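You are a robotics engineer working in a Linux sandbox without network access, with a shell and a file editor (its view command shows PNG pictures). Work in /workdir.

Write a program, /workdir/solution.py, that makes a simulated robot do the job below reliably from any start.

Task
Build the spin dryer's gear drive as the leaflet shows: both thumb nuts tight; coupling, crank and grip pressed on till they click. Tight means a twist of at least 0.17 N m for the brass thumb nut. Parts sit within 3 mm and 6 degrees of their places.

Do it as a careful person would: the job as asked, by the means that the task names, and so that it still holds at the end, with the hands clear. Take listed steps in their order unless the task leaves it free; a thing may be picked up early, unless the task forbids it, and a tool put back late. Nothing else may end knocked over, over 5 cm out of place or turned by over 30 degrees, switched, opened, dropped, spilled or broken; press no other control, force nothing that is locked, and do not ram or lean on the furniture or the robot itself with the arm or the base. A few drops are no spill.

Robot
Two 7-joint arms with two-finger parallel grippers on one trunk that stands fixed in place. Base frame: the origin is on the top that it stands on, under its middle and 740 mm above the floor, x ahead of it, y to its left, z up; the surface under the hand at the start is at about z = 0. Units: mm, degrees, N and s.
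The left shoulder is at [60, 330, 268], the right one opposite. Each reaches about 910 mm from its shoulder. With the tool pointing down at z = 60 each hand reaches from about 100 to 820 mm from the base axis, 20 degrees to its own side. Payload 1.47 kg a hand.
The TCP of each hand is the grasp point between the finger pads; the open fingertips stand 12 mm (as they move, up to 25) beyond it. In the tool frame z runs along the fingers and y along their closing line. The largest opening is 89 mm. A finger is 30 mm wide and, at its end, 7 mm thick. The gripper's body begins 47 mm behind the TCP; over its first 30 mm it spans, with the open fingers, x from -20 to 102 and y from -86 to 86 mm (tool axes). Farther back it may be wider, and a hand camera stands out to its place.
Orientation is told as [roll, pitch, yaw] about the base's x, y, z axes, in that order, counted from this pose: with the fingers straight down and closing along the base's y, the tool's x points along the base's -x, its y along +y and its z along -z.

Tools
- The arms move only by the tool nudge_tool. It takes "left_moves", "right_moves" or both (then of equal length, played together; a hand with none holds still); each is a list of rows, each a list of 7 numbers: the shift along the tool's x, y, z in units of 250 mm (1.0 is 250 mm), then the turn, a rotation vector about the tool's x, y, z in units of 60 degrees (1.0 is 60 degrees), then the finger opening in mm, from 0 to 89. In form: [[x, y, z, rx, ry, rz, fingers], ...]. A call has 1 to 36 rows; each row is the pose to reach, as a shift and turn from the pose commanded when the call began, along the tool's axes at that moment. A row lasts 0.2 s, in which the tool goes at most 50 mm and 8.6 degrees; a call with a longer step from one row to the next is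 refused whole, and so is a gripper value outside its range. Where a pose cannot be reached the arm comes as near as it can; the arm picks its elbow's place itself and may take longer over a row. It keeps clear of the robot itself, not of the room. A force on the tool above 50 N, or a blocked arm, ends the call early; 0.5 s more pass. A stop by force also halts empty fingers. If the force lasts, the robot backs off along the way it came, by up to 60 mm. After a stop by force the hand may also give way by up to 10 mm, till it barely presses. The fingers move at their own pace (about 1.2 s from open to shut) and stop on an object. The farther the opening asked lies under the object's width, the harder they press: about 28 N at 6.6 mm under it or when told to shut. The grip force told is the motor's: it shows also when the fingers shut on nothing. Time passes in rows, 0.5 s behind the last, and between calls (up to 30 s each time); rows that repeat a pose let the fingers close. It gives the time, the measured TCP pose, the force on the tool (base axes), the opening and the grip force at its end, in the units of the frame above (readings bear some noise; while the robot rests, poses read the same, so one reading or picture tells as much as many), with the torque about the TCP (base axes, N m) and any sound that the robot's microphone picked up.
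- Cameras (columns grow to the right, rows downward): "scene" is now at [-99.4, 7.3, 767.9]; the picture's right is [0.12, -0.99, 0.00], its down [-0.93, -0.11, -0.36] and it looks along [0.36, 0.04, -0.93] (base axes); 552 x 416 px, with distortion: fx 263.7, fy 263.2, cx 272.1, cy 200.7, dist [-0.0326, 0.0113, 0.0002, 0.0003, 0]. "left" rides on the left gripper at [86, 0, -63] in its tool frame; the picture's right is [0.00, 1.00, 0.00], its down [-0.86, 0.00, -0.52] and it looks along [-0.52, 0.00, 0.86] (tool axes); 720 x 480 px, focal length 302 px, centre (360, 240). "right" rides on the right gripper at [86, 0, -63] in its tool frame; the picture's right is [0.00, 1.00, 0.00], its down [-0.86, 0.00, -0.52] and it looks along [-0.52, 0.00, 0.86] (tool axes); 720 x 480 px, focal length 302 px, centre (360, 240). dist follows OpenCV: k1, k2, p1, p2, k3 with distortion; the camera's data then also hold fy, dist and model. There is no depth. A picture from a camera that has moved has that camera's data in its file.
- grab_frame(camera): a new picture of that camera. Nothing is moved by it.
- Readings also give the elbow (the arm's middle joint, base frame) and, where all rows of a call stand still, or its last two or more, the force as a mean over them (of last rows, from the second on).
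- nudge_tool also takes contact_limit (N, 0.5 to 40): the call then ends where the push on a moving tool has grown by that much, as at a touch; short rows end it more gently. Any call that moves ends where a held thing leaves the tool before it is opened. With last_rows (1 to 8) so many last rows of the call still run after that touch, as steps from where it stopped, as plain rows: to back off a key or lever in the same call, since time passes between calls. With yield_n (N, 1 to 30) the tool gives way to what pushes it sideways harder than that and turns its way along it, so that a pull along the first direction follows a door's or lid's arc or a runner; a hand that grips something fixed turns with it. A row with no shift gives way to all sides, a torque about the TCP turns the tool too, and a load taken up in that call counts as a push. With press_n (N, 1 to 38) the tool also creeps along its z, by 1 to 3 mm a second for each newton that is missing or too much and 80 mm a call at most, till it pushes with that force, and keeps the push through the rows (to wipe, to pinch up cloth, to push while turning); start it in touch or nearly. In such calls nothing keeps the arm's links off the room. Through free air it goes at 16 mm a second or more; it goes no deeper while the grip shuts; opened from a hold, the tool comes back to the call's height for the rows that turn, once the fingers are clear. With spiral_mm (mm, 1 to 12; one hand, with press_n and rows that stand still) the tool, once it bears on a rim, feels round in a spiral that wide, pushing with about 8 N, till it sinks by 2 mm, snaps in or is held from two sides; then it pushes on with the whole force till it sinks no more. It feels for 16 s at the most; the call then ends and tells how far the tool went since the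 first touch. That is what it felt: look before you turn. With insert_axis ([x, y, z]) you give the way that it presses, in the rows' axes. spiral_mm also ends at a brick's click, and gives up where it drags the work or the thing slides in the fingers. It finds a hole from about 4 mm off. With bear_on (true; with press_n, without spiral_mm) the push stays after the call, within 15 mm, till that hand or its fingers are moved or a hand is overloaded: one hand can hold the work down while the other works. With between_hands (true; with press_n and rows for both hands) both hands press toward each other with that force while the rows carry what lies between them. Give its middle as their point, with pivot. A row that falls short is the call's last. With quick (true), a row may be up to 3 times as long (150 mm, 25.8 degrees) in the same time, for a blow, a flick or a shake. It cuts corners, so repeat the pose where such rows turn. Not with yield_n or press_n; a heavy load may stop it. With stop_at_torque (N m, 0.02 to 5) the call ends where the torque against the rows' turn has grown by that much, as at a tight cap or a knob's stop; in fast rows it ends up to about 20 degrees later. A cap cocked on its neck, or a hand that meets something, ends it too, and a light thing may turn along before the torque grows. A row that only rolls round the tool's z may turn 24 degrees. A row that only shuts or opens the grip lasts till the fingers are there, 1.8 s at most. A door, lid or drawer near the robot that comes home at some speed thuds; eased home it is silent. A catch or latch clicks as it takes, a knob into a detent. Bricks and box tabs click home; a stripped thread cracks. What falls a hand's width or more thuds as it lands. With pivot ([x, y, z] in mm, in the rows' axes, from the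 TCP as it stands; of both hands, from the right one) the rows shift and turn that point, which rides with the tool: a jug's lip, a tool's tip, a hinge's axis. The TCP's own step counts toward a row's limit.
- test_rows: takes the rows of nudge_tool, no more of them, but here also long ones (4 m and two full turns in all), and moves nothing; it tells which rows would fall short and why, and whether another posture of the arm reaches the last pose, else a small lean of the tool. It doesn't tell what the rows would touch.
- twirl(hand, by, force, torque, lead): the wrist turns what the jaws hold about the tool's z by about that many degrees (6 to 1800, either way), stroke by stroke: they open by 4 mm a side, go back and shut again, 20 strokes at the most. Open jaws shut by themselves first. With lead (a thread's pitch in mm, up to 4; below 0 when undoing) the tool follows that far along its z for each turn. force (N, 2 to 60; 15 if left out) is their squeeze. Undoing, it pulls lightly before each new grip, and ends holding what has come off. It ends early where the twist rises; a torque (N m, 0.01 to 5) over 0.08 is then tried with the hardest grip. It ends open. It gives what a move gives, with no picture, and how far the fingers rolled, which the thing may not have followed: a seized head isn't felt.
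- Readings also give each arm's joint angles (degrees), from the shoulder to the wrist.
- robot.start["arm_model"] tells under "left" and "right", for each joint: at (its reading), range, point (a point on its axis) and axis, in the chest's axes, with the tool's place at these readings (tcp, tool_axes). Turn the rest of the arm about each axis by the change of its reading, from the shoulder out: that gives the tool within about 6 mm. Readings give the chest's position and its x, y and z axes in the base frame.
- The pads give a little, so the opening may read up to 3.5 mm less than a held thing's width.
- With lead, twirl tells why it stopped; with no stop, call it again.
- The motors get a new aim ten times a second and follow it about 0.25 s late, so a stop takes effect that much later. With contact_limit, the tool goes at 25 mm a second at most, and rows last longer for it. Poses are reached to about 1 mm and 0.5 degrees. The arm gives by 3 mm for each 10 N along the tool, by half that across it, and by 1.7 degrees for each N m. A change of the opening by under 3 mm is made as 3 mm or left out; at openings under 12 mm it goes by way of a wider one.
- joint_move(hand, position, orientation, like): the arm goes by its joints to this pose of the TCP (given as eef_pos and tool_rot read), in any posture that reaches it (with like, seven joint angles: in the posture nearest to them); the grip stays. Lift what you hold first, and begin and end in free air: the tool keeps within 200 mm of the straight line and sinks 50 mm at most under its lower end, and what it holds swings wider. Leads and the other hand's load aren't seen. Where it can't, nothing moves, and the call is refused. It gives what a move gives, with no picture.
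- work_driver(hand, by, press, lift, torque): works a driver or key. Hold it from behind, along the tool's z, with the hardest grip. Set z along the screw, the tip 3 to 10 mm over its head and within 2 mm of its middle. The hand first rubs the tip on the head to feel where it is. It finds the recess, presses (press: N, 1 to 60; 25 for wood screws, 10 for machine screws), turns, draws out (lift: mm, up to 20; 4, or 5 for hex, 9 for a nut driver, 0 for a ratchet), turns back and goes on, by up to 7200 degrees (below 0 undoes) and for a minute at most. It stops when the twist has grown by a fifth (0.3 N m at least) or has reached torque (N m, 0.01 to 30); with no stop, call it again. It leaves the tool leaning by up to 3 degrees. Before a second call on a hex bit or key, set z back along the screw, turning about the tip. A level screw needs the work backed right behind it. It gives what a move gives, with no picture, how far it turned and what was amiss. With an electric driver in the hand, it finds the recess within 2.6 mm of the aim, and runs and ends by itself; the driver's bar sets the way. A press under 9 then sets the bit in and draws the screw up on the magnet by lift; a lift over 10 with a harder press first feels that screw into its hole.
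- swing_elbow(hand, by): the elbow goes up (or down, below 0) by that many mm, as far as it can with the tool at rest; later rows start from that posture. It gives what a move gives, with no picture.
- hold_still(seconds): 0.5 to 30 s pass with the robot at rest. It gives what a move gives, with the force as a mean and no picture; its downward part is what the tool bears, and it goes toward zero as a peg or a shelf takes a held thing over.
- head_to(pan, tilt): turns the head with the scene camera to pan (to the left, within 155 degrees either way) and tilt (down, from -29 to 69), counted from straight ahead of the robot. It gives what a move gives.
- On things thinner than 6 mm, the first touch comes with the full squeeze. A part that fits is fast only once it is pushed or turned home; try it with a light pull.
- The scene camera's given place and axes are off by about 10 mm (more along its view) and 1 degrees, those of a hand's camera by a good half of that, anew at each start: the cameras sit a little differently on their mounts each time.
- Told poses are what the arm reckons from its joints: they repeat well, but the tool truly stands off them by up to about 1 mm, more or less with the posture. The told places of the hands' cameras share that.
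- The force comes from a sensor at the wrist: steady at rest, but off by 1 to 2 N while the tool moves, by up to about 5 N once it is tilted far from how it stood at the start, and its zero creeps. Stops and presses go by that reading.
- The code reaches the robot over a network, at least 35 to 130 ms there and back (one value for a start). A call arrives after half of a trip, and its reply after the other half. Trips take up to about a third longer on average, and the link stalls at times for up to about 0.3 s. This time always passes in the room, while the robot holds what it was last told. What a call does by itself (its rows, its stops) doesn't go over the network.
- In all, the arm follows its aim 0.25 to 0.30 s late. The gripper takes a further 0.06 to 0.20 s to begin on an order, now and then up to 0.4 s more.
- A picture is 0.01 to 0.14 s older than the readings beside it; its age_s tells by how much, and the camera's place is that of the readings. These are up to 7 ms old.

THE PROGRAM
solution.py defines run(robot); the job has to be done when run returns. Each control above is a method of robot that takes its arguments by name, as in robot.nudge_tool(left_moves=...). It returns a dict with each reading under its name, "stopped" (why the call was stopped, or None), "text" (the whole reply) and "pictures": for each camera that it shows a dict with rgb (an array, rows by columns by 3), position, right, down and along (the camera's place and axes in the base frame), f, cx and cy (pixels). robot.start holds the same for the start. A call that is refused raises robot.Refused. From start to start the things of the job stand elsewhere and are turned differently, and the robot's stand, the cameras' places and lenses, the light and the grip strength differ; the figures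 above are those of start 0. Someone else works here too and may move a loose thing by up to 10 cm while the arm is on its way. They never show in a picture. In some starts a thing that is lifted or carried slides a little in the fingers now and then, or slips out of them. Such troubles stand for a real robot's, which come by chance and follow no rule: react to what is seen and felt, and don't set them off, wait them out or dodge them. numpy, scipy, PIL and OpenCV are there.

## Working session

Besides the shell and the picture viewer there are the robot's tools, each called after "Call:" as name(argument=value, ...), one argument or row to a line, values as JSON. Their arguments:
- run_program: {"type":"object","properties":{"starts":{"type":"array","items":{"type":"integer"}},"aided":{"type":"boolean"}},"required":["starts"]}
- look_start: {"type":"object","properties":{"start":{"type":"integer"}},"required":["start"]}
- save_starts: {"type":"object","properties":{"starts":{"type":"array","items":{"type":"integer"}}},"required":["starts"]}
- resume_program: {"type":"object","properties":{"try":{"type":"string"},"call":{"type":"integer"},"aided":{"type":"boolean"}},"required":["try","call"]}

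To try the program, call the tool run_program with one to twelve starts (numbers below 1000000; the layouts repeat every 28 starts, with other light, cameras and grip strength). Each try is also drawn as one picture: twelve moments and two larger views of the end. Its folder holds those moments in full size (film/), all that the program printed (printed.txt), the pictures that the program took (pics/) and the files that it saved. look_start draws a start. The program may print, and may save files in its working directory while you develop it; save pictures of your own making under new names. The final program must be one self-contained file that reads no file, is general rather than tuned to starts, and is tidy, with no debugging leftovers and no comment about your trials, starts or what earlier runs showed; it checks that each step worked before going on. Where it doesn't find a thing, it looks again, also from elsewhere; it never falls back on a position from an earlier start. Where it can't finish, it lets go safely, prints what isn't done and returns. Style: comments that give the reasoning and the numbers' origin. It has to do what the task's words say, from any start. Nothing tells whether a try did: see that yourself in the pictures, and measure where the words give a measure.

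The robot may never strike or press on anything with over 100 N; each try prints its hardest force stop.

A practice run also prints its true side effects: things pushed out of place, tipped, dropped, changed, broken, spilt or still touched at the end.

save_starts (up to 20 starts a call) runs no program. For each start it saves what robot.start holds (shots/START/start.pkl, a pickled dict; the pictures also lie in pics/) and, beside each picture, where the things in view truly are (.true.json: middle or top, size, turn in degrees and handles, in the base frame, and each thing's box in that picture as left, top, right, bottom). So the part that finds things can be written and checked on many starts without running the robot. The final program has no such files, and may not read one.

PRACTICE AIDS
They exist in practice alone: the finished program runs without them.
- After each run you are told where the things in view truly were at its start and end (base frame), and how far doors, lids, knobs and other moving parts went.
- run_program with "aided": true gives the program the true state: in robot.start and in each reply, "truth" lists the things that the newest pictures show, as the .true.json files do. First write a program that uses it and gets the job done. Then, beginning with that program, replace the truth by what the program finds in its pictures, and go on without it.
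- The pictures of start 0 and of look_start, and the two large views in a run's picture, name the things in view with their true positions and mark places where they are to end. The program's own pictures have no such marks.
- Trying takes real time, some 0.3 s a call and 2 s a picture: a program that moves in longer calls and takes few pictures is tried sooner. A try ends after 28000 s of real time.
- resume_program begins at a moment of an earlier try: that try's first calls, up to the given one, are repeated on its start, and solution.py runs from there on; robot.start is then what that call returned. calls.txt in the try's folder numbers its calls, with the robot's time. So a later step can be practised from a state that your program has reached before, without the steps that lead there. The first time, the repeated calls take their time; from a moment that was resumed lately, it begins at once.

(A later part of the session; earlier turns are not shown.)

```bash
cd /workdir && cat src/h_handling.py
```

```text
# ---------------------------------------------------------------------------------------------
# Taking parts up and setting them down
# ---------------------------------------------------------------------------------------------

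def rest_for(kind, G):
    """How a part held at G is let go: upright, or so that it tips upright, or else on its side with the hand on top."""
    back, lean = -G[:3, 2], 180 - tilt(G)
    if lean < 72:  # beyond that the wrist would meet the top
        return np.eye(4)
    if lean < 72 + kind.rights:
        T = turn(z=heading(back)) @ turn(y=-min(lean - 55, kind.rights)) @ turn(z=-heading(back))
        return shift(z=-carry(T, kind.body.points)[:, 2].min()) @ T
    sides = [T for T in kind.rests if 10 < tilt(T) < 170]
    if kind.round:
        return sides[0] @ turn(z=90 - heading(back))
    return max(sides, key=lambda T: T[2, :3] @ back)


def finger_corners(width):
    """The middles of the fingers' corners, which are rounded by 4 mm."""
    return box((-12, 12), (-width / 2 - 7, width / 2 + 7), fingertip(width) - np.array([4, 50]))


def hovering(rest, G, width):
    """That pose, raised as far as the fingers at G need to stay off the top."""
    return shift(z=max(0, 5.5 - carry(rest @ G, finger_corners(width))[:, 2].min())) @ rest


def grasps(part, lay, width, low, top, at=0.0, leans=(0, -25, 25, -45, 45), asides=(0,)):
    """For a hold on a part that lies so: its width, the tool poses in the part's frame, and their drawbacks."""
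    round, holds, drawbacks = part.kind.round or at == CRANK_ARM, [], []
    if tilt(lay) < 10:
        ways = itertools.product(range(0, 360, 15 if round else 180), leans)
    else:  # the fingers are to close about level
        sides = (0, 180) if abs(lay[2, 1]) < 0.75 else ()
        if round:
            sides = range(0, 360, 15) if tilt(lay) > 170 else heading(lay[2]) + np.array([0, 180])
        ways = [(side, heading((lay @ turn(z=side))[2, [2, 0]]) + lean)
                for side in sides for lean in range(-70, 71, 7)]
    tip, bulk = fingertip(width), hand_balls(width + 16)
    bulk = bulk[bulk[:, 3] > 15]
    slides = box(np.arange(-20, 21), [0], np.arange(-10, 30, 0.5) - tip)
    corners = slides[:, None] + finger_corners(width)
    axis = np.linspace([at, 0, low], [at, 0, top], 40)
    axis = axis[part.body.distance(axis + [0, width / 2 - 1.5, 0]) < 0]  # not the nut's neck
    # A part much shorter than a finger is wide can only be turned over if it is let go a little above the top.
    stubby = part.kind.round and top < 15 and tilt(lay) > 10
    for side, lean in ways:
        F = shift(at, 0, (low + top) / 2) @ turn(z=side) @ turn(y=lean) @ TOOL_DOWN
        rest = rest_for(part.kind, F)
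        # Slide the fingers in their plane till the pads cover the most of the hold's length.
        own, lying, resting = (carry(T @ F, corners)[..., 2].min(1) for T in (np.eye(4), lay, rest))
        drop = np.maximum(5.5 - resting, 0)
        free = (lying >= 5.5) & (drop <= 7 * stubby)
        if not stubby and (tilt(rest) < 10 or part.kind.pitch or at):  # keep off the gear or the crank's arm
            free &= own > low + 3.99
        x, _, z = np.moveaxis(carry(inv(F), axis) - slides[:, None], -1, 0)
        cover = ((abs(x) < 12) & (z < tip - 2) & (z > tip - 45)).mean(1) * free
        merit = cover - 0.005 * abs(slides[:, 0]) - 0.03 * drop
        # Beside the white gear, the spacer has to be held by the pads' edge.
        for aside in (*asides, -7, 7) if part.key == "spacer" and lean == 0 else asides:
            k = np.argmax(merit - 9 * abs(slides[:, 0] - slides[merit.argmax(), 0] - aside))
            G = F @ shift(*slides[k])
            if cover[k] > 0.2 and all((carry(T @ G, bulk[:, :3])[:, 2] > bulk[:, 3] + 3).all()
                                      for T in (lay, shift(z=drop[k]) @ rest)):
                holds.append(G)
                still_tilted = min(tilt(rest) / 5, 16) * (tilt(lay) < 170)
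                drawbacks.append(6 * (1 - cover[k]) + min(abs(wrap(lean)), 60) / 30 + still_tilted + drop[k] / 3 + abs(aside) / 2)
    return width, np.reshape(holds, (-1, 4, 4)), np.array(drawbacks)


def endwise_grasps(part, lay, asides):
    """The same with the fingers closing along a lying part's axis; they serve to lay it down elsewhere."""
    x, low, top = CRANK_WEB if part.key == "crank" else (0, 0, part.body.points[:, 2].max())
    width, holds, drawbacks = top - low, [], []
    for side, lean, aside in itertools.product((-90, 90), (0, -20, 20, -40, 40), asides):
        G = shift(x, 0, (low + top) / 2) @ turn(z=heading(lay[2]) + lean) @ turn(y=-90) @ turn(z=side) @ shift(aside)
        to_top = (carry(lay @ G, finger_corners(width))[:, 2].min() - 5.5) / -(lay @ G)[2, 2]
        holds.append(G @ shift(z=min(to_top, 10 - fingertip(width))))
        drawbacks.append(18 + abs(lean) / 10 + abs(aside) / 2)
    return width, np.array(holds), np.array(drawbacks)


def all_grasps(part, cramped):
    """Every family of grasps for a part as it lies; where it is cramped, also with the pads' edges."""
    kind, families, asides = part.kind, [], (0, -6, 6, -11, 11) if cramped else (0,)
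    spare = kind.spare_holds if cramped or part.fallen or part.key == "crank" else ()
    floor = carry(part.pose, part.body.points)[:, 2].min()  # a fallen part may lie on something flat
    for lay in [part.pose] + [shift(z=-floor) @ part.pose] * bool(part.fallen and floor > 3):
        families += [grasps(part, lay, *hold, asides=asides) for hold in (kind.hold, *spare)]
        if cramped and tilt(lay) < 10:
            families.append(grasps(part, lay, *kind.hold, leans=(-12, 12, -35, 35, -55, 55), asides=asides))
        if abs(tilt(lay) - 90) < (15 if kind.mark else 45):
            families.append(endwise_grasps(part, lay, asides))
    return [family for family in families if len(family[1])]


def touch_points(part, way):
    """Points on top of a part, from just short of its middle to 10 mm along that way, where it is as high."""
    middles = np.array([(lump.min(0) + lump.max(0)) / 2 for lump in part.body.lumps])
    middle = carry(part.pose, middles[norm(middles - part.body.middle, axis=1).argmin()])
    plumbs = [middle + ahead * way / norm(way) + box([0], [0], np.arange(60)) for ahead in (-3, 0, 10)]
    tops = [top for plumb in plumbs for top in plumb[part.body.distance(carry(inv(part.pose), plumb)) < 0][-1:]]
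    return [top for top in tops if top[2] >= tops[0][2] - 1]


def touches(point):
    """Tool poses in which the shut fingertips touch a point from above; a leaning hand does so with its lower edge."""
    poses, tips = [], box((-12, 12), (-3.5, 3.5), [fingertip(0) - 4])
    for a, lean, roll in itertools.product(range(0, 360, 20), (0, 20, 35, 50), (0, 90, 180, 270)):
        T = turn(z=a) @ turn(y=lean) @ turn(z=roll) @ TOOL_DOWN
        corners = carry(T, tips)
        poses.append(shift(*point + [0, 0, 4] - corners[corners[:, 2] < corners[:, 2].min() + 1].mean(0)) @ T)
    return poses


def mouth_agrees(view, T):
    """1 if the grip's end that faces the camera bears its pose out, -1 if not: only its foot has a dark hole."""
    eye, length = carry(inv(T), view.eye), KINDS["grip"].body.points[:, 2].max()
    end = np.clip(eye[2], 0, length)
    hole, face = (view.colours(view.project(carry(T, [ring(r, end + z) for z in range(-3, 4)]))).mean(2) for r in (2, 6.5))
    # The hole is under a quarter as bright as the face round it, but from a glancing angle its lit wall shows.
    dark = (np.median(hole, 1) < np.percentile(face, 25, axis=1) / 2).any()
    if abs(eye[2] - end) < (0.2 if dark else 0.4) * norm(eye):
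        return 0
    return 1 if dark == (end == 0) else -1


def true_place(view, kind, T, others):
    """Teeth and double rims can hold a fit a few millimetres off, so try it from all round and in every spin."""
    spins = np.arange(0, kind.pitch - 1, min(kind.pitch / 3, 15)) if kind.pitch else [0]
    fits = [view.fit(kind.telling, shift(*offset) @ T @ turn(z=a), [2, 2, 0, 0, 0, 4], others=others, reach=3)
            for a in spins for offset in [(0, 0, 0), *ring(2, 0, n=6), *ring(4, 0, n=10)]]
    return max(fits, key=lambda U: view.support(kind.telling, U, others))


def true_holes(view, T, others):
    """Shift the bridge till its holes fit the picture: along its length, either way round, and onto or off its rest."""
    body, fits = KINDS["bridge"].body, []
    heights = {round(T[2, 3], 1), *(rest[2, 3] for rest in KINDS["bridge"].rests if tilt(T) < 1)}
    for z, aside in itertools.product(heights, (0, -12, 12)):
        side = view.fit(body, shift(z=z - T[2, 3]) @ T @ shift(y=aside), [3, 3, 0, 0, 0, 4], others=others, reach=10)
        U = max((side @ shift(x) @ turn(z=a) for x in range(-100, 101) for a in (0, 180)),
                key=lambda U: view.support(HOLES, U, others))
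        fits.append(view.fit(body, U, [2, 1, 0, 0, 0, 1], others=others, reach=4))
    return max(fits, key=lambda U: view.support(HOLES, U, others))


class Handler(Lookout):
    THERE = 0.33  # the least share of its edges by which a part is known again from close by

    def come_over(self, arm, goal):
        self.travel(arm, goal, self.RISE)
        arm.clear_z = arm.pose[2, 3]

    def leave(self, arm):
        """Rise from the work; an empty hand lets go of whatever it is shut on."""
        if arm.clear_z is not None:
            if not arm.load and arm.asked == 0:
                arm.set_fingers(arm.opening + 8)
            arm.line(above(arm.pose, max(arm.clear_z - arm.pose[2, 3], 0)), mm=15)
            arm.clear_z = None
        self.feel_load(arm)

    def feel_load(self, arm):
        if arm.load and arm.opening < 3:
            part, arm.load = arm.load[0], None
            part.lose(arm.pose[:3, 3], fallen=True)
            raise Trouble(f"the {part.kind.name} slipped out of the fingers")

    def doubt(self, part):
        """Have a part looked for anew; after several false sightings the search goes on instead of starting over."""
        circled = part.circled if len(part.trail) > 2 else []
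        self.mirages.append((part.key, part.pose[:3, 3]))
        part.lose(part.pose[:3, 3])
        part.circled = circled

    def find_again(self, view, part, first):
        """Measure a part anew, at first from above and then from between the fingers; if it isn't there, it is lost."""
        others, middle = self.things([part]), shift(*carry(part.pose, part.body.middle))
        offsets = [(0, 0, 0), *ring(9, 0, n=8 * first)]  # a sighting from afar can be off by a centimetre

        def merit(T):
            return view.support(part.body, T, others) * (1 + 0.6 * mouth_agrees(view, T) if part.key == "grip" else 1)

        def fitted(guess):
            T = max((view.fit(part.body, shift(*offset) @ guess, [3, 3, 0, 0, 0, 4], middle, others, reach=10 if first else 6)
                     for offset in offsets), key=merit)
            return true_place(view, part.kind, T, others)

        T = fitted(part.pose)
        if first and part.kind.two_ended and (part.fallen or part.key == "grip"):
            # From some sides its ends look alike, so all close looks vote on them.
            U = fitted(part.body.flipped(part.pose, 1))
            part.axis_votes += merit(T) * T[:3, 2] + 0.96 * merit(U) * U[:3, 2]
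            T = max(T, U, key=lambda one: one[:3, 2] @ part.axis_votes)
        if part.key == "bridge" and first:
            T = true_holes(view, T, others)
        # Between the fingers it lies in their shadow.
        if view.match(part.kind.telling, T, others) < self.THERE * (1 if first else 0.8):
            self.doubt(part)
            raise Trouble(f"the {part.kind.name} is not where it was")
        self.settle(part, T)

    def reach_for(self, arm, part, goal, opening, looks=2):
        """Bring the hand to goal by a part, corrected by a look from above and one from there."""
        arm.set_fingers(opening)
        self.come_over(arm, goal)
        for k in range(looks):
            before = part.pose
            self.find_again(arm.look(), part, first=k == 0)
            idle_spin = heading((inv(part.pose) @ before)[:, 0]) if part.kind.round else 0
            change = part.pose @ turn(z=idle_spin) @ inv(before)
            if norm(turn_of(change)) > 12 or norm((change @ goal - goal)[:2, 3]) > 15:
                raise Trouble(f"the {part.kind.name} lies otherwise than it seemed")
            goal = change @ goal
            arm.go(goal, mm=5, contact_limit=8)
        return goal

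    def take(self, arm, part, G, width, opening):
        goal = self.reach_for(arm, part, part.pose @ G, opening)
        arm.set_fingers(0)
        if not -3.5 < arm.opening - width < 2:  # the pads give a little
            part.lose(part.pose[:3, 3], fallen=True)
            raise Blocked(f"the fingers missed the {part.kind.name}")
        # Shutting has pushed the part to the middle between the pads.
        T = arm.pose @ shift(y=-(inv(arm.pose) @ goal)[1, 3]) @ inv(arm.pose) @ part.pose
        view = arm.look()
        T = view.fit(part.body, T, [1, 1, 0, 0, 0, 2], shift(*arm.pose[:3, 3]), self.things([part]), reach=4)
        arm.load, part.lay, part.attempts, part.trail = (part, inv(view.tool) @ T), T, 0, []
        part.lose(T[:3, 3])
        arm.line(above(arm.pose, 12), mm=3, contact_limit=15)  # ten times the heaviest part's weight
        self.feel_load(arm)
        if arm.stopped:
            arm.load, part.fallen = None, True
            raise Blocked(f"the {part.kind.name} is caught")
        self.leave(arm)

    def regard_load(self, arm, view):
        """Measure how the part sits in the fingers, for it may have slid or swung between the pads.

        One picture can't tell a shift along the line of sight, so only a shift by its weight is allowed.
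        """
        part, held = arm.load
        pads = framed(turn(z=heading(view.tool[:, 1]) - 90), view.tool @ shift(z=15))

        def fitted(down, swing):
            guess = pads @ shift(z=-down) @ turn(y=swing) @ inv(pads) @ view.tool @ held
            T = view.fit(part.body, guess, [0, 0.2, 2, 0, 5 * bool(swing), 0], pads, reach=4)
            return view.match(part.body, T) - 0.08 * bool(down) - 0.08 * bool(swing), T

        plumb = part.kind.round and tilt(view.tool @ held) < 10  # then its weight doesn't swing it
        swings = [0] if plumb else (0, -14, -7, -2, 2, 7, 14)
        T = max((fitted(down, swing) for down in (0, -6, -3, 3, 6, 9, 12) for swing in swings), key=lambda one: one[0])[1]
        arm.load = part, inv(view.tool) @ T
        return T

    def spots(self, part, sides):
        """Poses on the top, free all round and in easy reach of these arms."""
        cells = self.room.cells[::6, ::6].reshape(-1, 3) + [0, 0, 8]
        low = np.min([body.distance(carry(inv(T), cells)) for body, T in self.things([part])], axis=0)
        tall = np.min([self.room.distance(cells), 2 * self.room.inside(self.room.edges, cells)]
                      + [body.distance(cells) for body, _ in STAND], axis=0)
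        here = part.last_place if part.pose is None else part.pose[:3, 3]
        way = sum(norm((cells - end)[:, :2], axis=1) for end in (here, self.base.pose[:3, 3]))
        worth = np.minimum(low - min(part.body.radius, 40), 50) + np.minimum(tall, 140) / 2 - way / 25
        for at in part.stations[1:]:  # if it has been moved in vain, other places get their turn
            worth -= 25 * (norm(cells - at, axis=1) < 70)
        for side in sides:
            worth -= np.maximum(abs(norm((cells - SHOULDER[side])[:, :2], axis=1) - 470) - 150, 0)
            worth -= 100 * self.cut_off(side, swing_to(side, cells))
        poses = []
        for _ in range(4):
            best = cells[np.argmax(worth)]
            worth[norm(cells - best, axis=1) < 90] = -np.inf
            poses += [shift(*best[:2]) @ turn(z=a) @ shift(*-part.body.middle[:2]) for a in range(0, 360, 36)]
        bulk = part.body.filling(200)
        return np.array([T for T in poses if self.room.distance(carry(T, bulk)).min() > 25
                         and gap(part.body, T, self.things([part]) + STAND) > 10] or poses)

    def next_holds(self, part, rest, side):
        """A width and a few tool poses by which a part that rests so would best be taken next."""
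        if tilt(rest) < 10:
            width, holds, _ = grasps(part, rest, *part.kind.hold, leans=[0])
        else:
            families = [grasps(part, rest, *hold) for hold in (part.kind.hold, *part.kind.spare_holds)]
            width, holds, drawbacks = min(families, key=lambda family: family[2].min(initial=99))
            holds = holds[drawbacks < drawbacks.min() + 5]
        return width, holds[::max(1, len(holds) // 5)]

    def set_down(self, arm, fit_side):
        """Set the load down where the arm of fit_side can take it better."""
        part, held = arm.load
        rest, spots = rest_for(part.kind, inv(held)), self.spots(part, {arm.side, fit_side})
        places, lay = spots @ rest, rest if tilt(rest) > 60 else np.eye(4)
        width, holds = self.next_holds(part, lay, fit_side)
        onward = self.rate(fit_side, [T @ lay @ G for T in spots for G in holds], width + 16).reshape(len(spots), -1).max(1)
        worth = self.rate(arm.side, [hovering(T, inv(held), arm.opening) @ inv(held) for T in places], arm.opening + 16)
        if worth.max() <= 0:
            raise Trouble(f"there is no place for the {part.kind.name}")
        merit = np.minimum(worth, onward.clip(0, 16)) + worth / 10 - norm((places - self.base.pose)[:, :2, 3], axis=1) / 150
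        self.put(arm, places[np.argmax(np.where(worth > 0, merit, -np.inf))])

    def put(self, arm, place):
        """Lower the load till it touches. If it then tips, or sat otherwise than thought, it has to be looked for."""
        part = arm.load[0]

        def goal(up=0):
            return shift(z=up) @ hovering(place, inv(arm.load[1]), arm.opening) @ inv(arm.load[1])

        self.come_over(arm, goal())
        for up, speed, force in (20, 5, 6), (6, 4, 6), (-8, 1.5, 3):
            arm.line(goal(up), mm=speed, degrees=4, contact_limit=force)
            self.feel_load(arm)
            if arm.stopped:
                break
            if up == 20:
                self.regard_load(arm, arm.look())
        part.pose, part.trail, part.stations = place, [], part.stations + [place[:3, 3]]
        if abs((arm.pose - goal())[2, 3]) > 4 or 5 < tilt(place) < 60:
            part.lose(place[:3, 3], fallen=True)
        arm.load = None
        arm.set_fingers(arm.opening + 16)
        self.leave(arm)

    def ways_out(self, part):
        """The three least crowded ways for a part to slide, each with its crowding."""
        bulk, things = carry(part.pose, part.body.filling(150)), self.things([part]) + STAND

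        def crowding(way):
            gaps = np.min([body.distance(carry(inv(T), bulk + way)) for body, T in things], axis=0)
            return np.exp(-np.minimum(gaps, self.room.distance(bulk + way) - 20).clip(-10) / np.array([[3], [15]])).mean(1)

        ways = ring(35, 0, n=24)
        costs = [crowding(way)[1] + sum(crowding(way * share)[0] for share in (0.25, 0.5, 0.75, 1)) for way in ways]
        if part.kind.round and abs(tilt(part.pose) - 90) < 15:  # it rolls, and the fingertips soon run off it
            ways *= 0.4
        return [(ways[k], costs[k]) for k in np.argsort(costs)[:3]]

    def drag(self, part):
        """Slide a part that no hand can get round out into the open, under the shut fingertips."""
        ways = self.ways_out(part)
        for top in touch_points(part, ways[0][0]):
            goals = touches(top)
            choices = [(min(worth, 10) / cost * -T[2, 2], side, T, way) for way, cost in ways for side in self.arms
                       for T, worth in zip(goals, np.minimum(*(self.rate(side, shift(*end) @ goals, 0, [part])
                                                               for end in (0 * way, way))))]
            merit, side, goal, way = max(choices, key=lambda choice: choice[0])
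            if merit > 0:
                break
        else:
            self.shunned.clear()
            self.doubt(part)
            raise Trouble(f"no hand can get at the {part.kind.name}")
        arm = self.arms[side]
        self.reach_for(arm, part, above(goal, 14), 0, looks=1)
        arm.line(above(arm.pose, -20), mm=1.5, contact_limit=2)
        # The fingertips hold better on a part than the part does on the top, where it slides at a third of the push.
        arm.play([shift(*way * share) @ arm.pose for share in np.linspace(0, 1, 12)], press_n=3)
        part.lose(top + way, fallen=True)
        self.leave(arm)
```

```bash
cd /workdir && cat dev/fv.py; cat dev/g23.py; cat dev/x3.py | head -120; cat dev/ed.py
```

```text
exec(open('/workdir/dev/replay.py').read())
def load_free(path):
    d=pickle.load(open(path,'rb')); views=[]
    for png,pose,tool,f,c,blind,top in d['views']:
        v=View(dict(rgb=cv2.imdecode(png,1),f=f[0],fy=f[1],cx=c[0]+.5,cy=c[1]+.5),pose); v.tool=tool
        v.blind,v.top=(np.unpackbits(x).reshape(480,720)>0 for x in (blind,top)); v.tints=tints(v); views.append(v)
    return views,d,[(REST if k=='rest' else KINDS[k].body,T) for k,T in d['things']]
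exec(open('/workdir/dev/fv.py').read())
key=sys.argv[1]
for p in sorted(glob.glob(f'/workdir/runs/0[34]*/*_{key}_free.pkl')):
    views,d,others=load_free(p); body=KINDS[key].body
    ts=[t for t in d['truth'] or [] if t['name']==KINDS[key].name]
    score,T=max(free_sightings(views,key,d['near'],others,d['on_top']),key=lambda o:o[0],default=(0,None))
    print(p[14:-4],'%.2f'%score,'t%.0f'%tilt(T),[( (carry(T,body.middle)-t['centre']).round(),t['tilt']) for t in ts],flush=True)

import traceback
exec(open('/workdir/dev/draw.py').read())
def show(T): return 'None' if T is None else f'{T[:3,3].round(1)} y{heading(T[:,0]):.1f} t{tilt(T):.1f}'
N=[0]
def save(b,v,items,name,others=()):
    name=f'{b.robot.n:03d}_{name}'
    try: tile([draw(v,items,3,20,others=others),draw(v,items,3,20,others=others,dots=False)],name+'.png')
    except Exception as e: log('draw',e)
    pickle.dump(dict(rgb=v.rgb,pose=v.pose,tool=v.tool,side=[k for k,a in b.arms.items() if getattr(a,'view',None) is v][0] if any(getattr(a,'view',None) is v for a in b.arms.values()) else None,items=[T for _,T in items],opening=[a.opening for a in b.arms.values()],all=[(p.key,p.pose,p.placed) for p in [b.base]+b.parts]),open(name+'.pkl','wb'))
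def truth(b,part,T):
    if not b.robot.truth or T is None: return ''
    c=carry(T,part.body.middle)
    ts=[t for t in b.robot.truth if NAMES.get(t['name'])==part.key]
    if not ts: return 'TRUTH unseen'
    t=min(ts,key=lambda t:norm(np.array(t['centre'])-c))
    return f"TRUTH d{(c-np.array(t['centre'])).round(1)} y{t['yaw']} t{t['tilt']} z{t['foot_top_z']}"
_look=Arm.look
def look(s,picture=None):
    s.view=_look(s,picture); return s.view
Arm.look=look
_print=print
def print(*a,**k):
    if 'file' in k: _print(*a,**k)
    else: _print('!!',*a,file=LOG,flush=True)
class Dev(Fitter):
    def find_again(s,view,part,first):
        T0=part.pose
        if part.placed: return super().find_again(view,part,first)
        try: super().find_again(view,part,first)
        finally:
            T=T0 if part.pose is None else part.pose; o=s.things([part])
            log('  seen',part.key,show(part.pose),'d',(T-T0)[:2,3].round(1),'m%.2f'%view.match(part.body,T,o),truth(s,part,T)); save(s,view,[(part.body,T)],part.key+'_seen',o)
    def take(s,arm,part,G,width,opening):
        log('TAKE',part.key,arm.side,G[:3,3].round(1),'lean %.0f'%(180-tilt(G)),'rate %.1f'%s.rate(arm.side,[part.pose@G],opening,[part])[0],'cpu %.0f'%time.process_time())
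        super().take(arm,part,G,width,opening); h=arm.load[1]; T=arm.view.tool@h
        log('  held',h[:3,3].round(1),'m%.2f'%arm.view.match(part.body,T),truth(s,part,T)); save(s,arm.view,[(part.body,T)],part.key+'_shut')
    def regard_load(s,arm,view):
        part,h0=arm.load
        try: T=super().regard_load(arm,view)
        except Trouble: save(s,view,[(part.body,view.tool@h0)],part.key+'_loadbad'); log(truth(s,part,view.tool@h0)); raise
        log('  load',arm.load[1][:3,3].round(1),turn_of(arm.load[1]@inv(h0)).round(1),'m%.2f'%view.match(part.body,T),truth(s,part,T)); save(s,view,[(part.body,T)],part.key+'_load'); return T
    def regard_base(s,view,hiding=()):
        super().regard_base(view,hiding); log('  base',show(s.base.pose),'m%.2f'%view.match(FITTINGS,s.base.pose,[*hiding,*s.things([s.base])]),' '.join(f'{p.key}:{s.mark_spin(p.key):.0f}({abs(p.votes):.2f})' for p in s.parts if p.placed and p.kind.mark))
    def regard_crank(s,view,hiding):
        super().regard_crank(view,hiding); c=s.part('crank'); log('  crank',show(inv(s.seat(c))@c.pose),'m%.2f'%view.match(c.body,c.pose,hiding)); save(s,view,[(c.body,c.pose)],'crank_on',hiding)
    def mount(s,arm,spin):
        part=arm.load[0]; log('MOUNT',part.key,'spin %.0f'%spin,'rate %.1f'%s.rate(arm.side,[s.seat(part)@turn(z=spin)@inv(arm.load[1])],arm.opening+8)[0]); super().mount(arm,spin)
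    def insert(s,arm,z,slack):
        p=arm.pose; log('  insert to z %.1f'%z); super().insert(arm,z,slack); log('  gap %.1f'%(arm.pose[2,3]-z),'side',(arm.pose-p)[:2,3].round(1))
    def set_down(s,arm,side): log('SETDOWN',arm.load[0].key,side); super().set_down(arm,side)
    def inspect(s,view,part):
        T0=part.pose
        try: return super().inspect(view,part)
        finally:
            T=T0 if part.pose is None else part.pose; o=s.things([part])
            log('  INSPECT',part.key,show(inv(s.seat(part))@T),'m%.2f'%view.match(part.body,T,o),truth(s,part,T)); save(s,view,[(part.body,T)],part.key+'_after',o)
    def screw(s,nut): log('SCREW'); super().screw(nut)
    def press(s,part): log('PRESS',part.key); super().press(part)
    def search(s,views=()):
        s.searches=getattr(s,'searches',0)+1
        if s.searches>CAP-5: raise RuntimeError('too many searches')
        log('SEARCH'); super().search(views); log('  found',' '.join(p.key+str(p.pose[:2,3].round())+('' if tilt(p.pose)<5 else 't%.0f'%tilt(p.pose)) for p in [s.base]+s.parts if p.pose is not None and not p.placed))
    def attempt(s,step,*a):
        r=super().attempt(step,*a); s.troubles=getattr(s,'troubles',0)+bool(r)
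        if s.troubles>CAP: raise RuntimeError('too many troubles')
        return r
    def drag(s,part): log('DRAG',part.key); super().drag(part)
    def aim_crank(s): log('AIM'); super().aim_crank()
    def circle(s,place):
        log('CIRCLE',place.round()); views=super().circle(place); s.circ=(views,place,s.things()); return views
_fs=free_sightings
def free_sightings(views,kind,near,others,on_top):
    t0=time.process_time(); res=_fs(views,kind,near,others,on_top); score,T=max(res,key=lambda o:o[0],default=(0,None)); b=BENCH[0]; part=b.part(kind)
    log('  FREE',kind,'%.2f'%score,show(T),'on base',show(None if T is None else inv(b.base.pose)@T),truth(b,part,T),'%.0fs'%(time.process_time()-t0))
    name=f'{b.robot.n:03d}_{kind}_free'
    pickle.dump(dict(views=[(cv2.imencode('.png',v.rgb)[1],v.pose,v.tool,v.f,v.centre,np.packbits(v.blind),np.packbits(v.top)) for v in views],kind=kind,near=near,on_top=on_top,T=T,truth=b.robot.truth,
        things=[(p.key,p.pose) for p in [b.base]+b.parts if p.pose is not None]+[('rest',U) for _,U in b.rest]),open(name+'.pkl','wb'))
    if T is not None: tile([draw(v,[(part.body,T)],2,40,others=others) for v in views],name+'.png')
    return res
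BENCH=[]; CAP=45
def run(robot):
    robot=Spy(robot); b=Dev(robot); BENCH.append(b)
    try: b.build(); b.let_go()
    except Exception: _print('\n'.join(l for l in traceback.format_exc().split('\n') if '^^' not in l)[-500:])
    _print('done:',sum(p.done for p in b.parts),'troubles',getattr(b,'troubles',0),'cpu %.0f'%time.process_time())
def sub(f,a,b,n=1):
    f='/workdir/'+f; s=open(f).read(); assert s.count(a)>=1,(f,a); open(f,'w').write(s.replace(a,b,n))
def between(f,a,b,new):
    f='/workdir/'+f; s=open(f).read(); i=s.index(a); j=s.index(b,i) if b else len(s); open(f,'w').write(s[:i]+new+s[j:])
```

```bash
cd /workdir && cat src/f_bench.py
```

```text
# ---------------------------------------------------------------------------------------------
# The bench: what stands where, and safe ways for the arms between it
# ---------------------------------------------------------------------------------------------

class Part:
    def __init__(self, key):
        self.key, self.kind, self.body = key, KINDS[key], KINDS[key].body
        self.pose = None  # None while it is in a hand or not found
        self.trail = []  # where it was, or seemed to be, since it was last taken or set down
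        self.stations = []  # where it has been set down
        self.circled = []  # the places that were looked at from all round since it was lost
        self.lay = None  # its pose when it was last taken
        self.fallen = False  # whether it may have come to rest in an unusual way
        self.placed = False  # whether it is on its pin
        self.done = False
        self.attempts = 0  # at mounting it, since it was last taken
        self.axis_votes = np.zeros(3)  # which way its axis points, by the looks since it was last lost or taken
        self.votes = 0j  # how its mark is turned on the base: one pitch is a full turn of this number

    @property
    def last_place(self):
        return self.trail[-1] if self.trail else None

    def lose(self, place, fallen=False):
        self.trail.append(np.array(place))
        self.pose, self.placed, self.fallen = None, False, self.fallen or fallen
        self.circled, self.axis_votes = [], np.zeros(3)


def above(T, by):
    """Backed off from a tool pose, half way between straight up and back along the fingers."""
    way = np.array([0, 0, 1]) - T[:3, 2]
    return shift(*by * way / norm(way)) @ T


def distance(a, b):
    """Between postures, in degrees of the shoulder's swing; the wrist's joints move less bulk."""
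    return norm((a - b) * [1, 1, 1, 0.7, 0.4, 0.4, 0.25], axis=-1)


def sweep(corners):
    """Postures every 2 degrees along a way by the joints."""
    return np.vstack([np.linspace(a, b, int(distance(a, b) / 2) + 2) for a, b in zip(corners, corners[1:])])


def road_map(side):
    """A lattice of postures with the fingers down, and the links between neighbours."""
    reaches, heights = (190, 250, 330, 430, 540, 640), (150, 210, 280, 350, 420)
    ahead, _ = postures(side, [shift(*SHOULDER[side][:2]) @ shift(min(reach, 810 - 0.6 * z), 0, z) @ turn(x=180)
                               for reach in reaches for z in heights])  # high up it reaches less far
    bearings, rolls = range(-168, 169, 12), range(-150, 151, 60)
    nodes = np.array([[bearing, q[1], 0, q[3], 0, q[5], roll] for bearing in bearings for roll in rolls for q in ahead])
    index = np.arange(len(nodes)).reshape(len(bearings), len(rolls), len(reaches), len(heights))
    return nodes, np.vstack([np.c_[np.delete(index, 0, k).ravel(), np.delete(index, -1, k).ravel()] for k in range(4)])


ROADS = {side: road_map(side) for side in SHOULDER}
BUMP = Body(cores=[drum(80, -80, 80, n=12)])  # stands for whatever unseen thing a hand has met


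class Bench:
    ROOMY = 25.0  # mm of air that make a way through the room safe; more earns nothing
    RISE = 80.0  # from this far above, the hand comes down to its work in a straight line

    def __init__(self, robot):
        self.robot = robot
        self.arms = {side: Arm(robot, side) for side in SHOULDER}
        self.room = Room()
        self.base = Part("base")
        self.base_fits = []  # its poses as measured so far
        self.parts = [Part(key) for key in ORDER]
        self.rest = []  # (body, pose) of the bridge's rest, once seen
        self.bumps = []  # (body, pose) of what was met on the way
        self.planned = []  # (body, pose) of parts that are taken to be mounted already, for thinking ahead
        self.sectors = {side: (-180, 180) for side in SHOULDER}  # within which each shoulder swings freely
        self.errand = None  # the (side, tool pose) last set out for
        self.shunned = []  # those that proved hard to get to

    def other(self, arm):
        return self.arms["left" if arm.side == "right" else "right"]

    def loaded_arm(self):
        return next((arm for arm in self.arms.values() if arm.load), None)

    def things(self, but=()):
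        found = [(p.body, p.pose) for p in [self.base] + self.parts if p.pose is not None and p not in but]
        return found + self.rest + self.planned

    def hand(self, arm):
        """The balls of a hand as it is now, with its load."""
        balls = hand_balls(max(arm.opening, 12))
        if arm.load:
            part, held = arm.load
            corners = carry(held, np.vstack([v[::max(1, len(v) // 12)] for v in part.body.lumps]))
            balls = np.vstack([balls, np.c_[corners, np.full(len(corners), 2.0)]])
        return balls

    def air(self, side, Q, hand, but=(), close=False):
        """The air round each ball in each posture; the other arm's column counts, not its links.

        In close work things are known to a millimetre, so air round the fingers counts fourfold.
        """
        middles, radii = arm_balls(side, Q, hand)

        def gaps(things, middles=middles, radii=radii):
            flat = middles.reshape(-1, 3)
            least = np.min([body.distance(carry(inv(T), flat)) for body, T in things], axis=0)
            return least.reshape(middles.shape[:2]) - radii

        air = middles[..., 2] - radii
        # At work the fingertips may all but touch the top; on the way, a part may have been put anywhere.
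        air = np.where(radii > 15, 2, 50) * air if close else air - 40
        if self.things(but):
            air = np.minimum(air, gaps(self.things(but)) * (np.where(radii > 15, 2, 4) if close else 1))
        air = np.minimum(air, self.room.distance(middles) - radii)
        air[:, UPPER_ARM] = np.inf  # it stays above all but the leaflet, and far from that
        air = np.minimum(air, self.room.inside(self.room.walls, middles) - radii)
        air = np.minimum(air, gaps([thing for thing in STAND if thing[0] is not COLUMNS[side]] + self.bumps * (not close)))
        own = norm(middles[:, WRIST, None] - middles[:, None, UPPER_ARM], axis=-1) - radii[UPPER_ARM]
        air[:, WRIST] = np.min([air[:, WRIST], own.min(2) - radii[WRIST],
                                gaps([(COLUMNS[side], np.eye(4))], middles[:, WRIST], radii[WRIST])], axis=0)
        return air

    def find_sectors(self):
        """From the base, how far each arm can swing before the post or a wall leaves it little room."""
        for side, (nodes, _) in ROADS.items():
            tight = np.setdiff1d(nodes[:, 0], nodes[self.air(side, nodes, hand_balls(50)).min(1) > 18, 0])
            ahead = swing_to(side, self.base.pose[:3, 3])
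            self.sectors[side] = tight[tight < ahead - 12].max(initial=-180), tight[tight > ahead + 12].min(initial=180)

    def cut_off(self, side, swings):
        return (swings < self.sectors[side][0]) | (swings > self.sectors[side][1])

    def between(self, side, Q, hand, Q_other, hand_other):
        """The air from each ball of one arm, in each posture, to the other arm in any of its postures."""
        a, ra = arm_balls(side, Q, hand)
        b, rb = arm_balls("left" if side == "right" else "right", Q_other, hand_other)
        gaps = [KDTree(b[:, sized].reshape(-1, 3)).query(a, distance_upper_bound=300)[0] - rb[sized].max()
                for sized in (rb < 10, (rb >= 10) & (rb < 30), (rb >= 30) & (rb < 50), rb >= 50)]
        return np.min(gaps, axis=0) - ra

    def rate(self, side, goals, openings, but=()):
        """The worth of working at each tool pose: about the air there and on the way down, in mm."""
        hand = np.vstack([hand_balls(opening) for opening in np.atleast_1d(openings)])
        Q, reached = postures(side, [above(T, up * self.RISE) for T in goals for up in (0, 0.25, 1)])
        air = np.full(len(Q), -999.0)
        if reached.any():
            air[reached] = self.air(side, Q[reached], hand, but, close=True).min(1)
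            # The robot itself keeps its hand 23 mm off its columns.
            middles, radii = arm_balls(side, Q[reached], hand)
            for column in COLUMNS.values():
                gaps = column.distance(middles[:, WRIST].reshape(-1, 3)).reshape(len(middles), -1) - radii[WRIST]
                air[reached] = np.minimum(air[reached], 2 * (gaps.min(1) - 24))
        air = np.minimum(air.reshape(-1, 3).min(1), self.ROOMY)
        # Prefer joints far from their ends, an arm that isn't stretched and a wrist that is bent.
        ends = np.minimum(Q - LOWEST, HIGHEST - Q)[:, [3, 5, 6]] - [0, 0, 10]
        slack = np.c_[ends, Q[:, 3] - 55, np.abs(Q[:, 5]) - 20].min(1).reshape(-1, 3).min(1)
        ease = np.interp(slack, [-20, 0, 20], [0.1, 0.4, 1]) * np.where(self.cut_off(side, Q[::3, 0]), 0.3, 1)
        worth = np.where(air > 0, air * ease + slack / 100 + 0.3, air)
        for shunned_side, U in self.shunned:
            alike = [side == shunned_side and norm(T[:3, 3] - U[:3, 3]) < 30 and norm(turn_of(inv(U) @ T)) < 35
                     for T in goals]
            worth = np.where(alike, 0.2 * worth - 1, worth)
        return worth

    def route(self, arm, goal=None, parking=None, round_other=True):
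        """Postures that lead through free air to the posture goal.

        Or, given what it costs to stay at each posture of the road map, to one of them.
        """
        side, hand, other = arm.side, self.hand(arm), self.other(arm)
        nodes, links = ROADS[side]
        back, up, first, last = len(nodes) + np.arange(4)  # out of a corner there may be no way but back or up
        raised = postures(side, shift(z=120) @ arm.pose, like=arm.joints)[0]
        nodes = np.vstack([nodes, arm.came_from, raised, arm.joints, arm.joints if goal is None else goal])

        def air_round(Q):
            air = self.air(side, Q, hand)
            if round_other:
                air = np.minimum(air, self.between(side, Q, hand, other.joints, self.hand(other)))
            return air, arm_balls(side, Q, hand)[0]

        ends = list(zip(*air_round(nodes[first:])))

        def toll(Q):
            """The factor on a way's length. Its ends may be tight; away from them each ball is to get clear."""
            air, middles = air_round(Q)
            due = np.min([there - 2 + 0.1 * norm(middles - at, axis=2) for there, at in ends], axis=0)
            lack = (np.minimum(due, self.ROOMY) - air).max(1).clip(0)
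            fall = middles[:, -1, 2].clip(150) / 150 if arm.load else 1  # a part that slips from high up bounces far
            return fall ** 2 + (lack / 4) ** 2 + 1e5 * (lack > 18)

        def cost(a, b):
            return toll(sweep(nodes[[a, b]])).max() * distance(nodes[a], nodes[b])

        if goal is not None and toll(sweep(nodes[first:])).max() < 1.5:
            return nodes[first:]
        tolls = np.r_[toll(nodes[:first]), 1, 1]
        near = [(end, k) for end in (back, up, first, last)[:3 if goal is None else 4]
                for k in np.argsort(distance(nodes[end], nodes[:back]) * tolls[:back])[:20]]
        links = np.vstack([links, near, (back, first), (up, first)])
        costs = tolls[links].max(1) * distance(*nodes[links.T])
        known = np.zeros(len(links), bool)
        if goal is None:
            links = np.vstack([links, np.c_[np.full(back, last), np.arange(back)]])
            costs, known = np.r_[costs, parking + 1], np.r_[known, np.ones(back, bool)]
        number = {frozenset(link): k for k, link in enumerate(links.tolist())}
        while True:  # only the links of the best way are looked at closely
            graph = csr_matrix((costs + 1e-6, links.T), (len(nodes),) * 2)
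            total, onward = dijkstra(graph, directed=False, indices=last, return_predecessors=True)
            if total[first] > 2e4:
                raise Blocked(f"the {side} arm finds no free way")
            way = [first]
            while way[-1] != last:
                way.append(onward[way[-1]])
            used = [number[frozenset(link)] for link in zip(way, way[1:])]
            if known[used].all():
                break
            for k in [k for k in used if not known[k]]:
                costs[k], known[k] = cost(*links[k]), True
        way, run, short = way[:-1] if goal is None else way, np.cumsum(np.r_[0, costs[used]]), [0]
        while short[-1] < len(way) - 1:  # cut the corners that can be cut
            a = short[-1]
            short.append(next(b for b in range(len(way) - 1, a, -1)
                              if b == a + 1 or cost(way[a], way[b]) < run[b] - run[a] + 10))
        return nodes[[way[k] for k in short]]

    def make_room(self, arm, Q, enough=35):
        """Move the other arm out of the way of these postures of arm."""
        idle = self.other(arm)

        def apart(P, Q):
            return self.between(idle.side, P, self.hand(idle), Q, self.hand(arm)).min(1)

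        if apart(idle.joints, Q) > enough:
            return
        room = apart(ROADS[idle.side][0], Q[np.linspace(0, len(Q) - 1, 12).astype(int)])
        self.follow(idle, self.route(idle, parking=np.interp(room, [10, 15, 50, 150], [1e5, 3000, 60, 0])))
        if apart(idle.joints, Q) < 8:
            raise Blocked(f"the {idle.side} arm can't make room")

    def follow(self, arm, route):
        for goal in route[1:]:
            start = arm.joints
            if np.abs(goal - start).max() < 0.5:
                continue
            arm.came_from = start
            # joint_move takes only legs that keep near their straight line.
            legs = int(np.abs((goal - start) / [55, 40, 90, 60, 90, 70, 400]).max()) + 1
            if arm.load:  # in short legs it stays slow, so that a part that slips is not flung away
                legs += int(distance(start, goal) / 8)
            for q in np.linspace(start, goal, legs + 1)[1:]:
                try:
                    arm.joint_move(q)
                except self.robot.Refused:
                    arm.trace(q)
                aim = frames(arm.side, q)[2][0]
                if "force" in (arm.stopped or ""):
                    ahead = (aim - arm.pose)[:3, 3]
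                    self.bumps.append((BUMP, shift(*carry(arm.pose, (0, 0, -70)) + 150 * ahead / (norm(ahead) + 1))))
                if arm.stopped or arm.off(aim):
                    raise Blocked(f"the {arm.side} arm did not get there: {arm.stopped or 'out of reach'}")

    def travel(self, arm, goal, up=0.0):
        """Go through free air to up above goal, with room made for going on down."""
        self.errand = arm.side, goal
        over, there = postures(arm.side, [above(goal, up), goal])[0]
        route = self.route(arm, over, round_other=False)
        try:
            self.make_room(arm, sweep([*route, there]))
        except Blocked:  # the other arm is cornered: it is enough if it clears the goal
            self.make_room(arm, sweep([over, there]), enough=15)
            route = self.route(arm, over)
        self.follow(arm, route)
```

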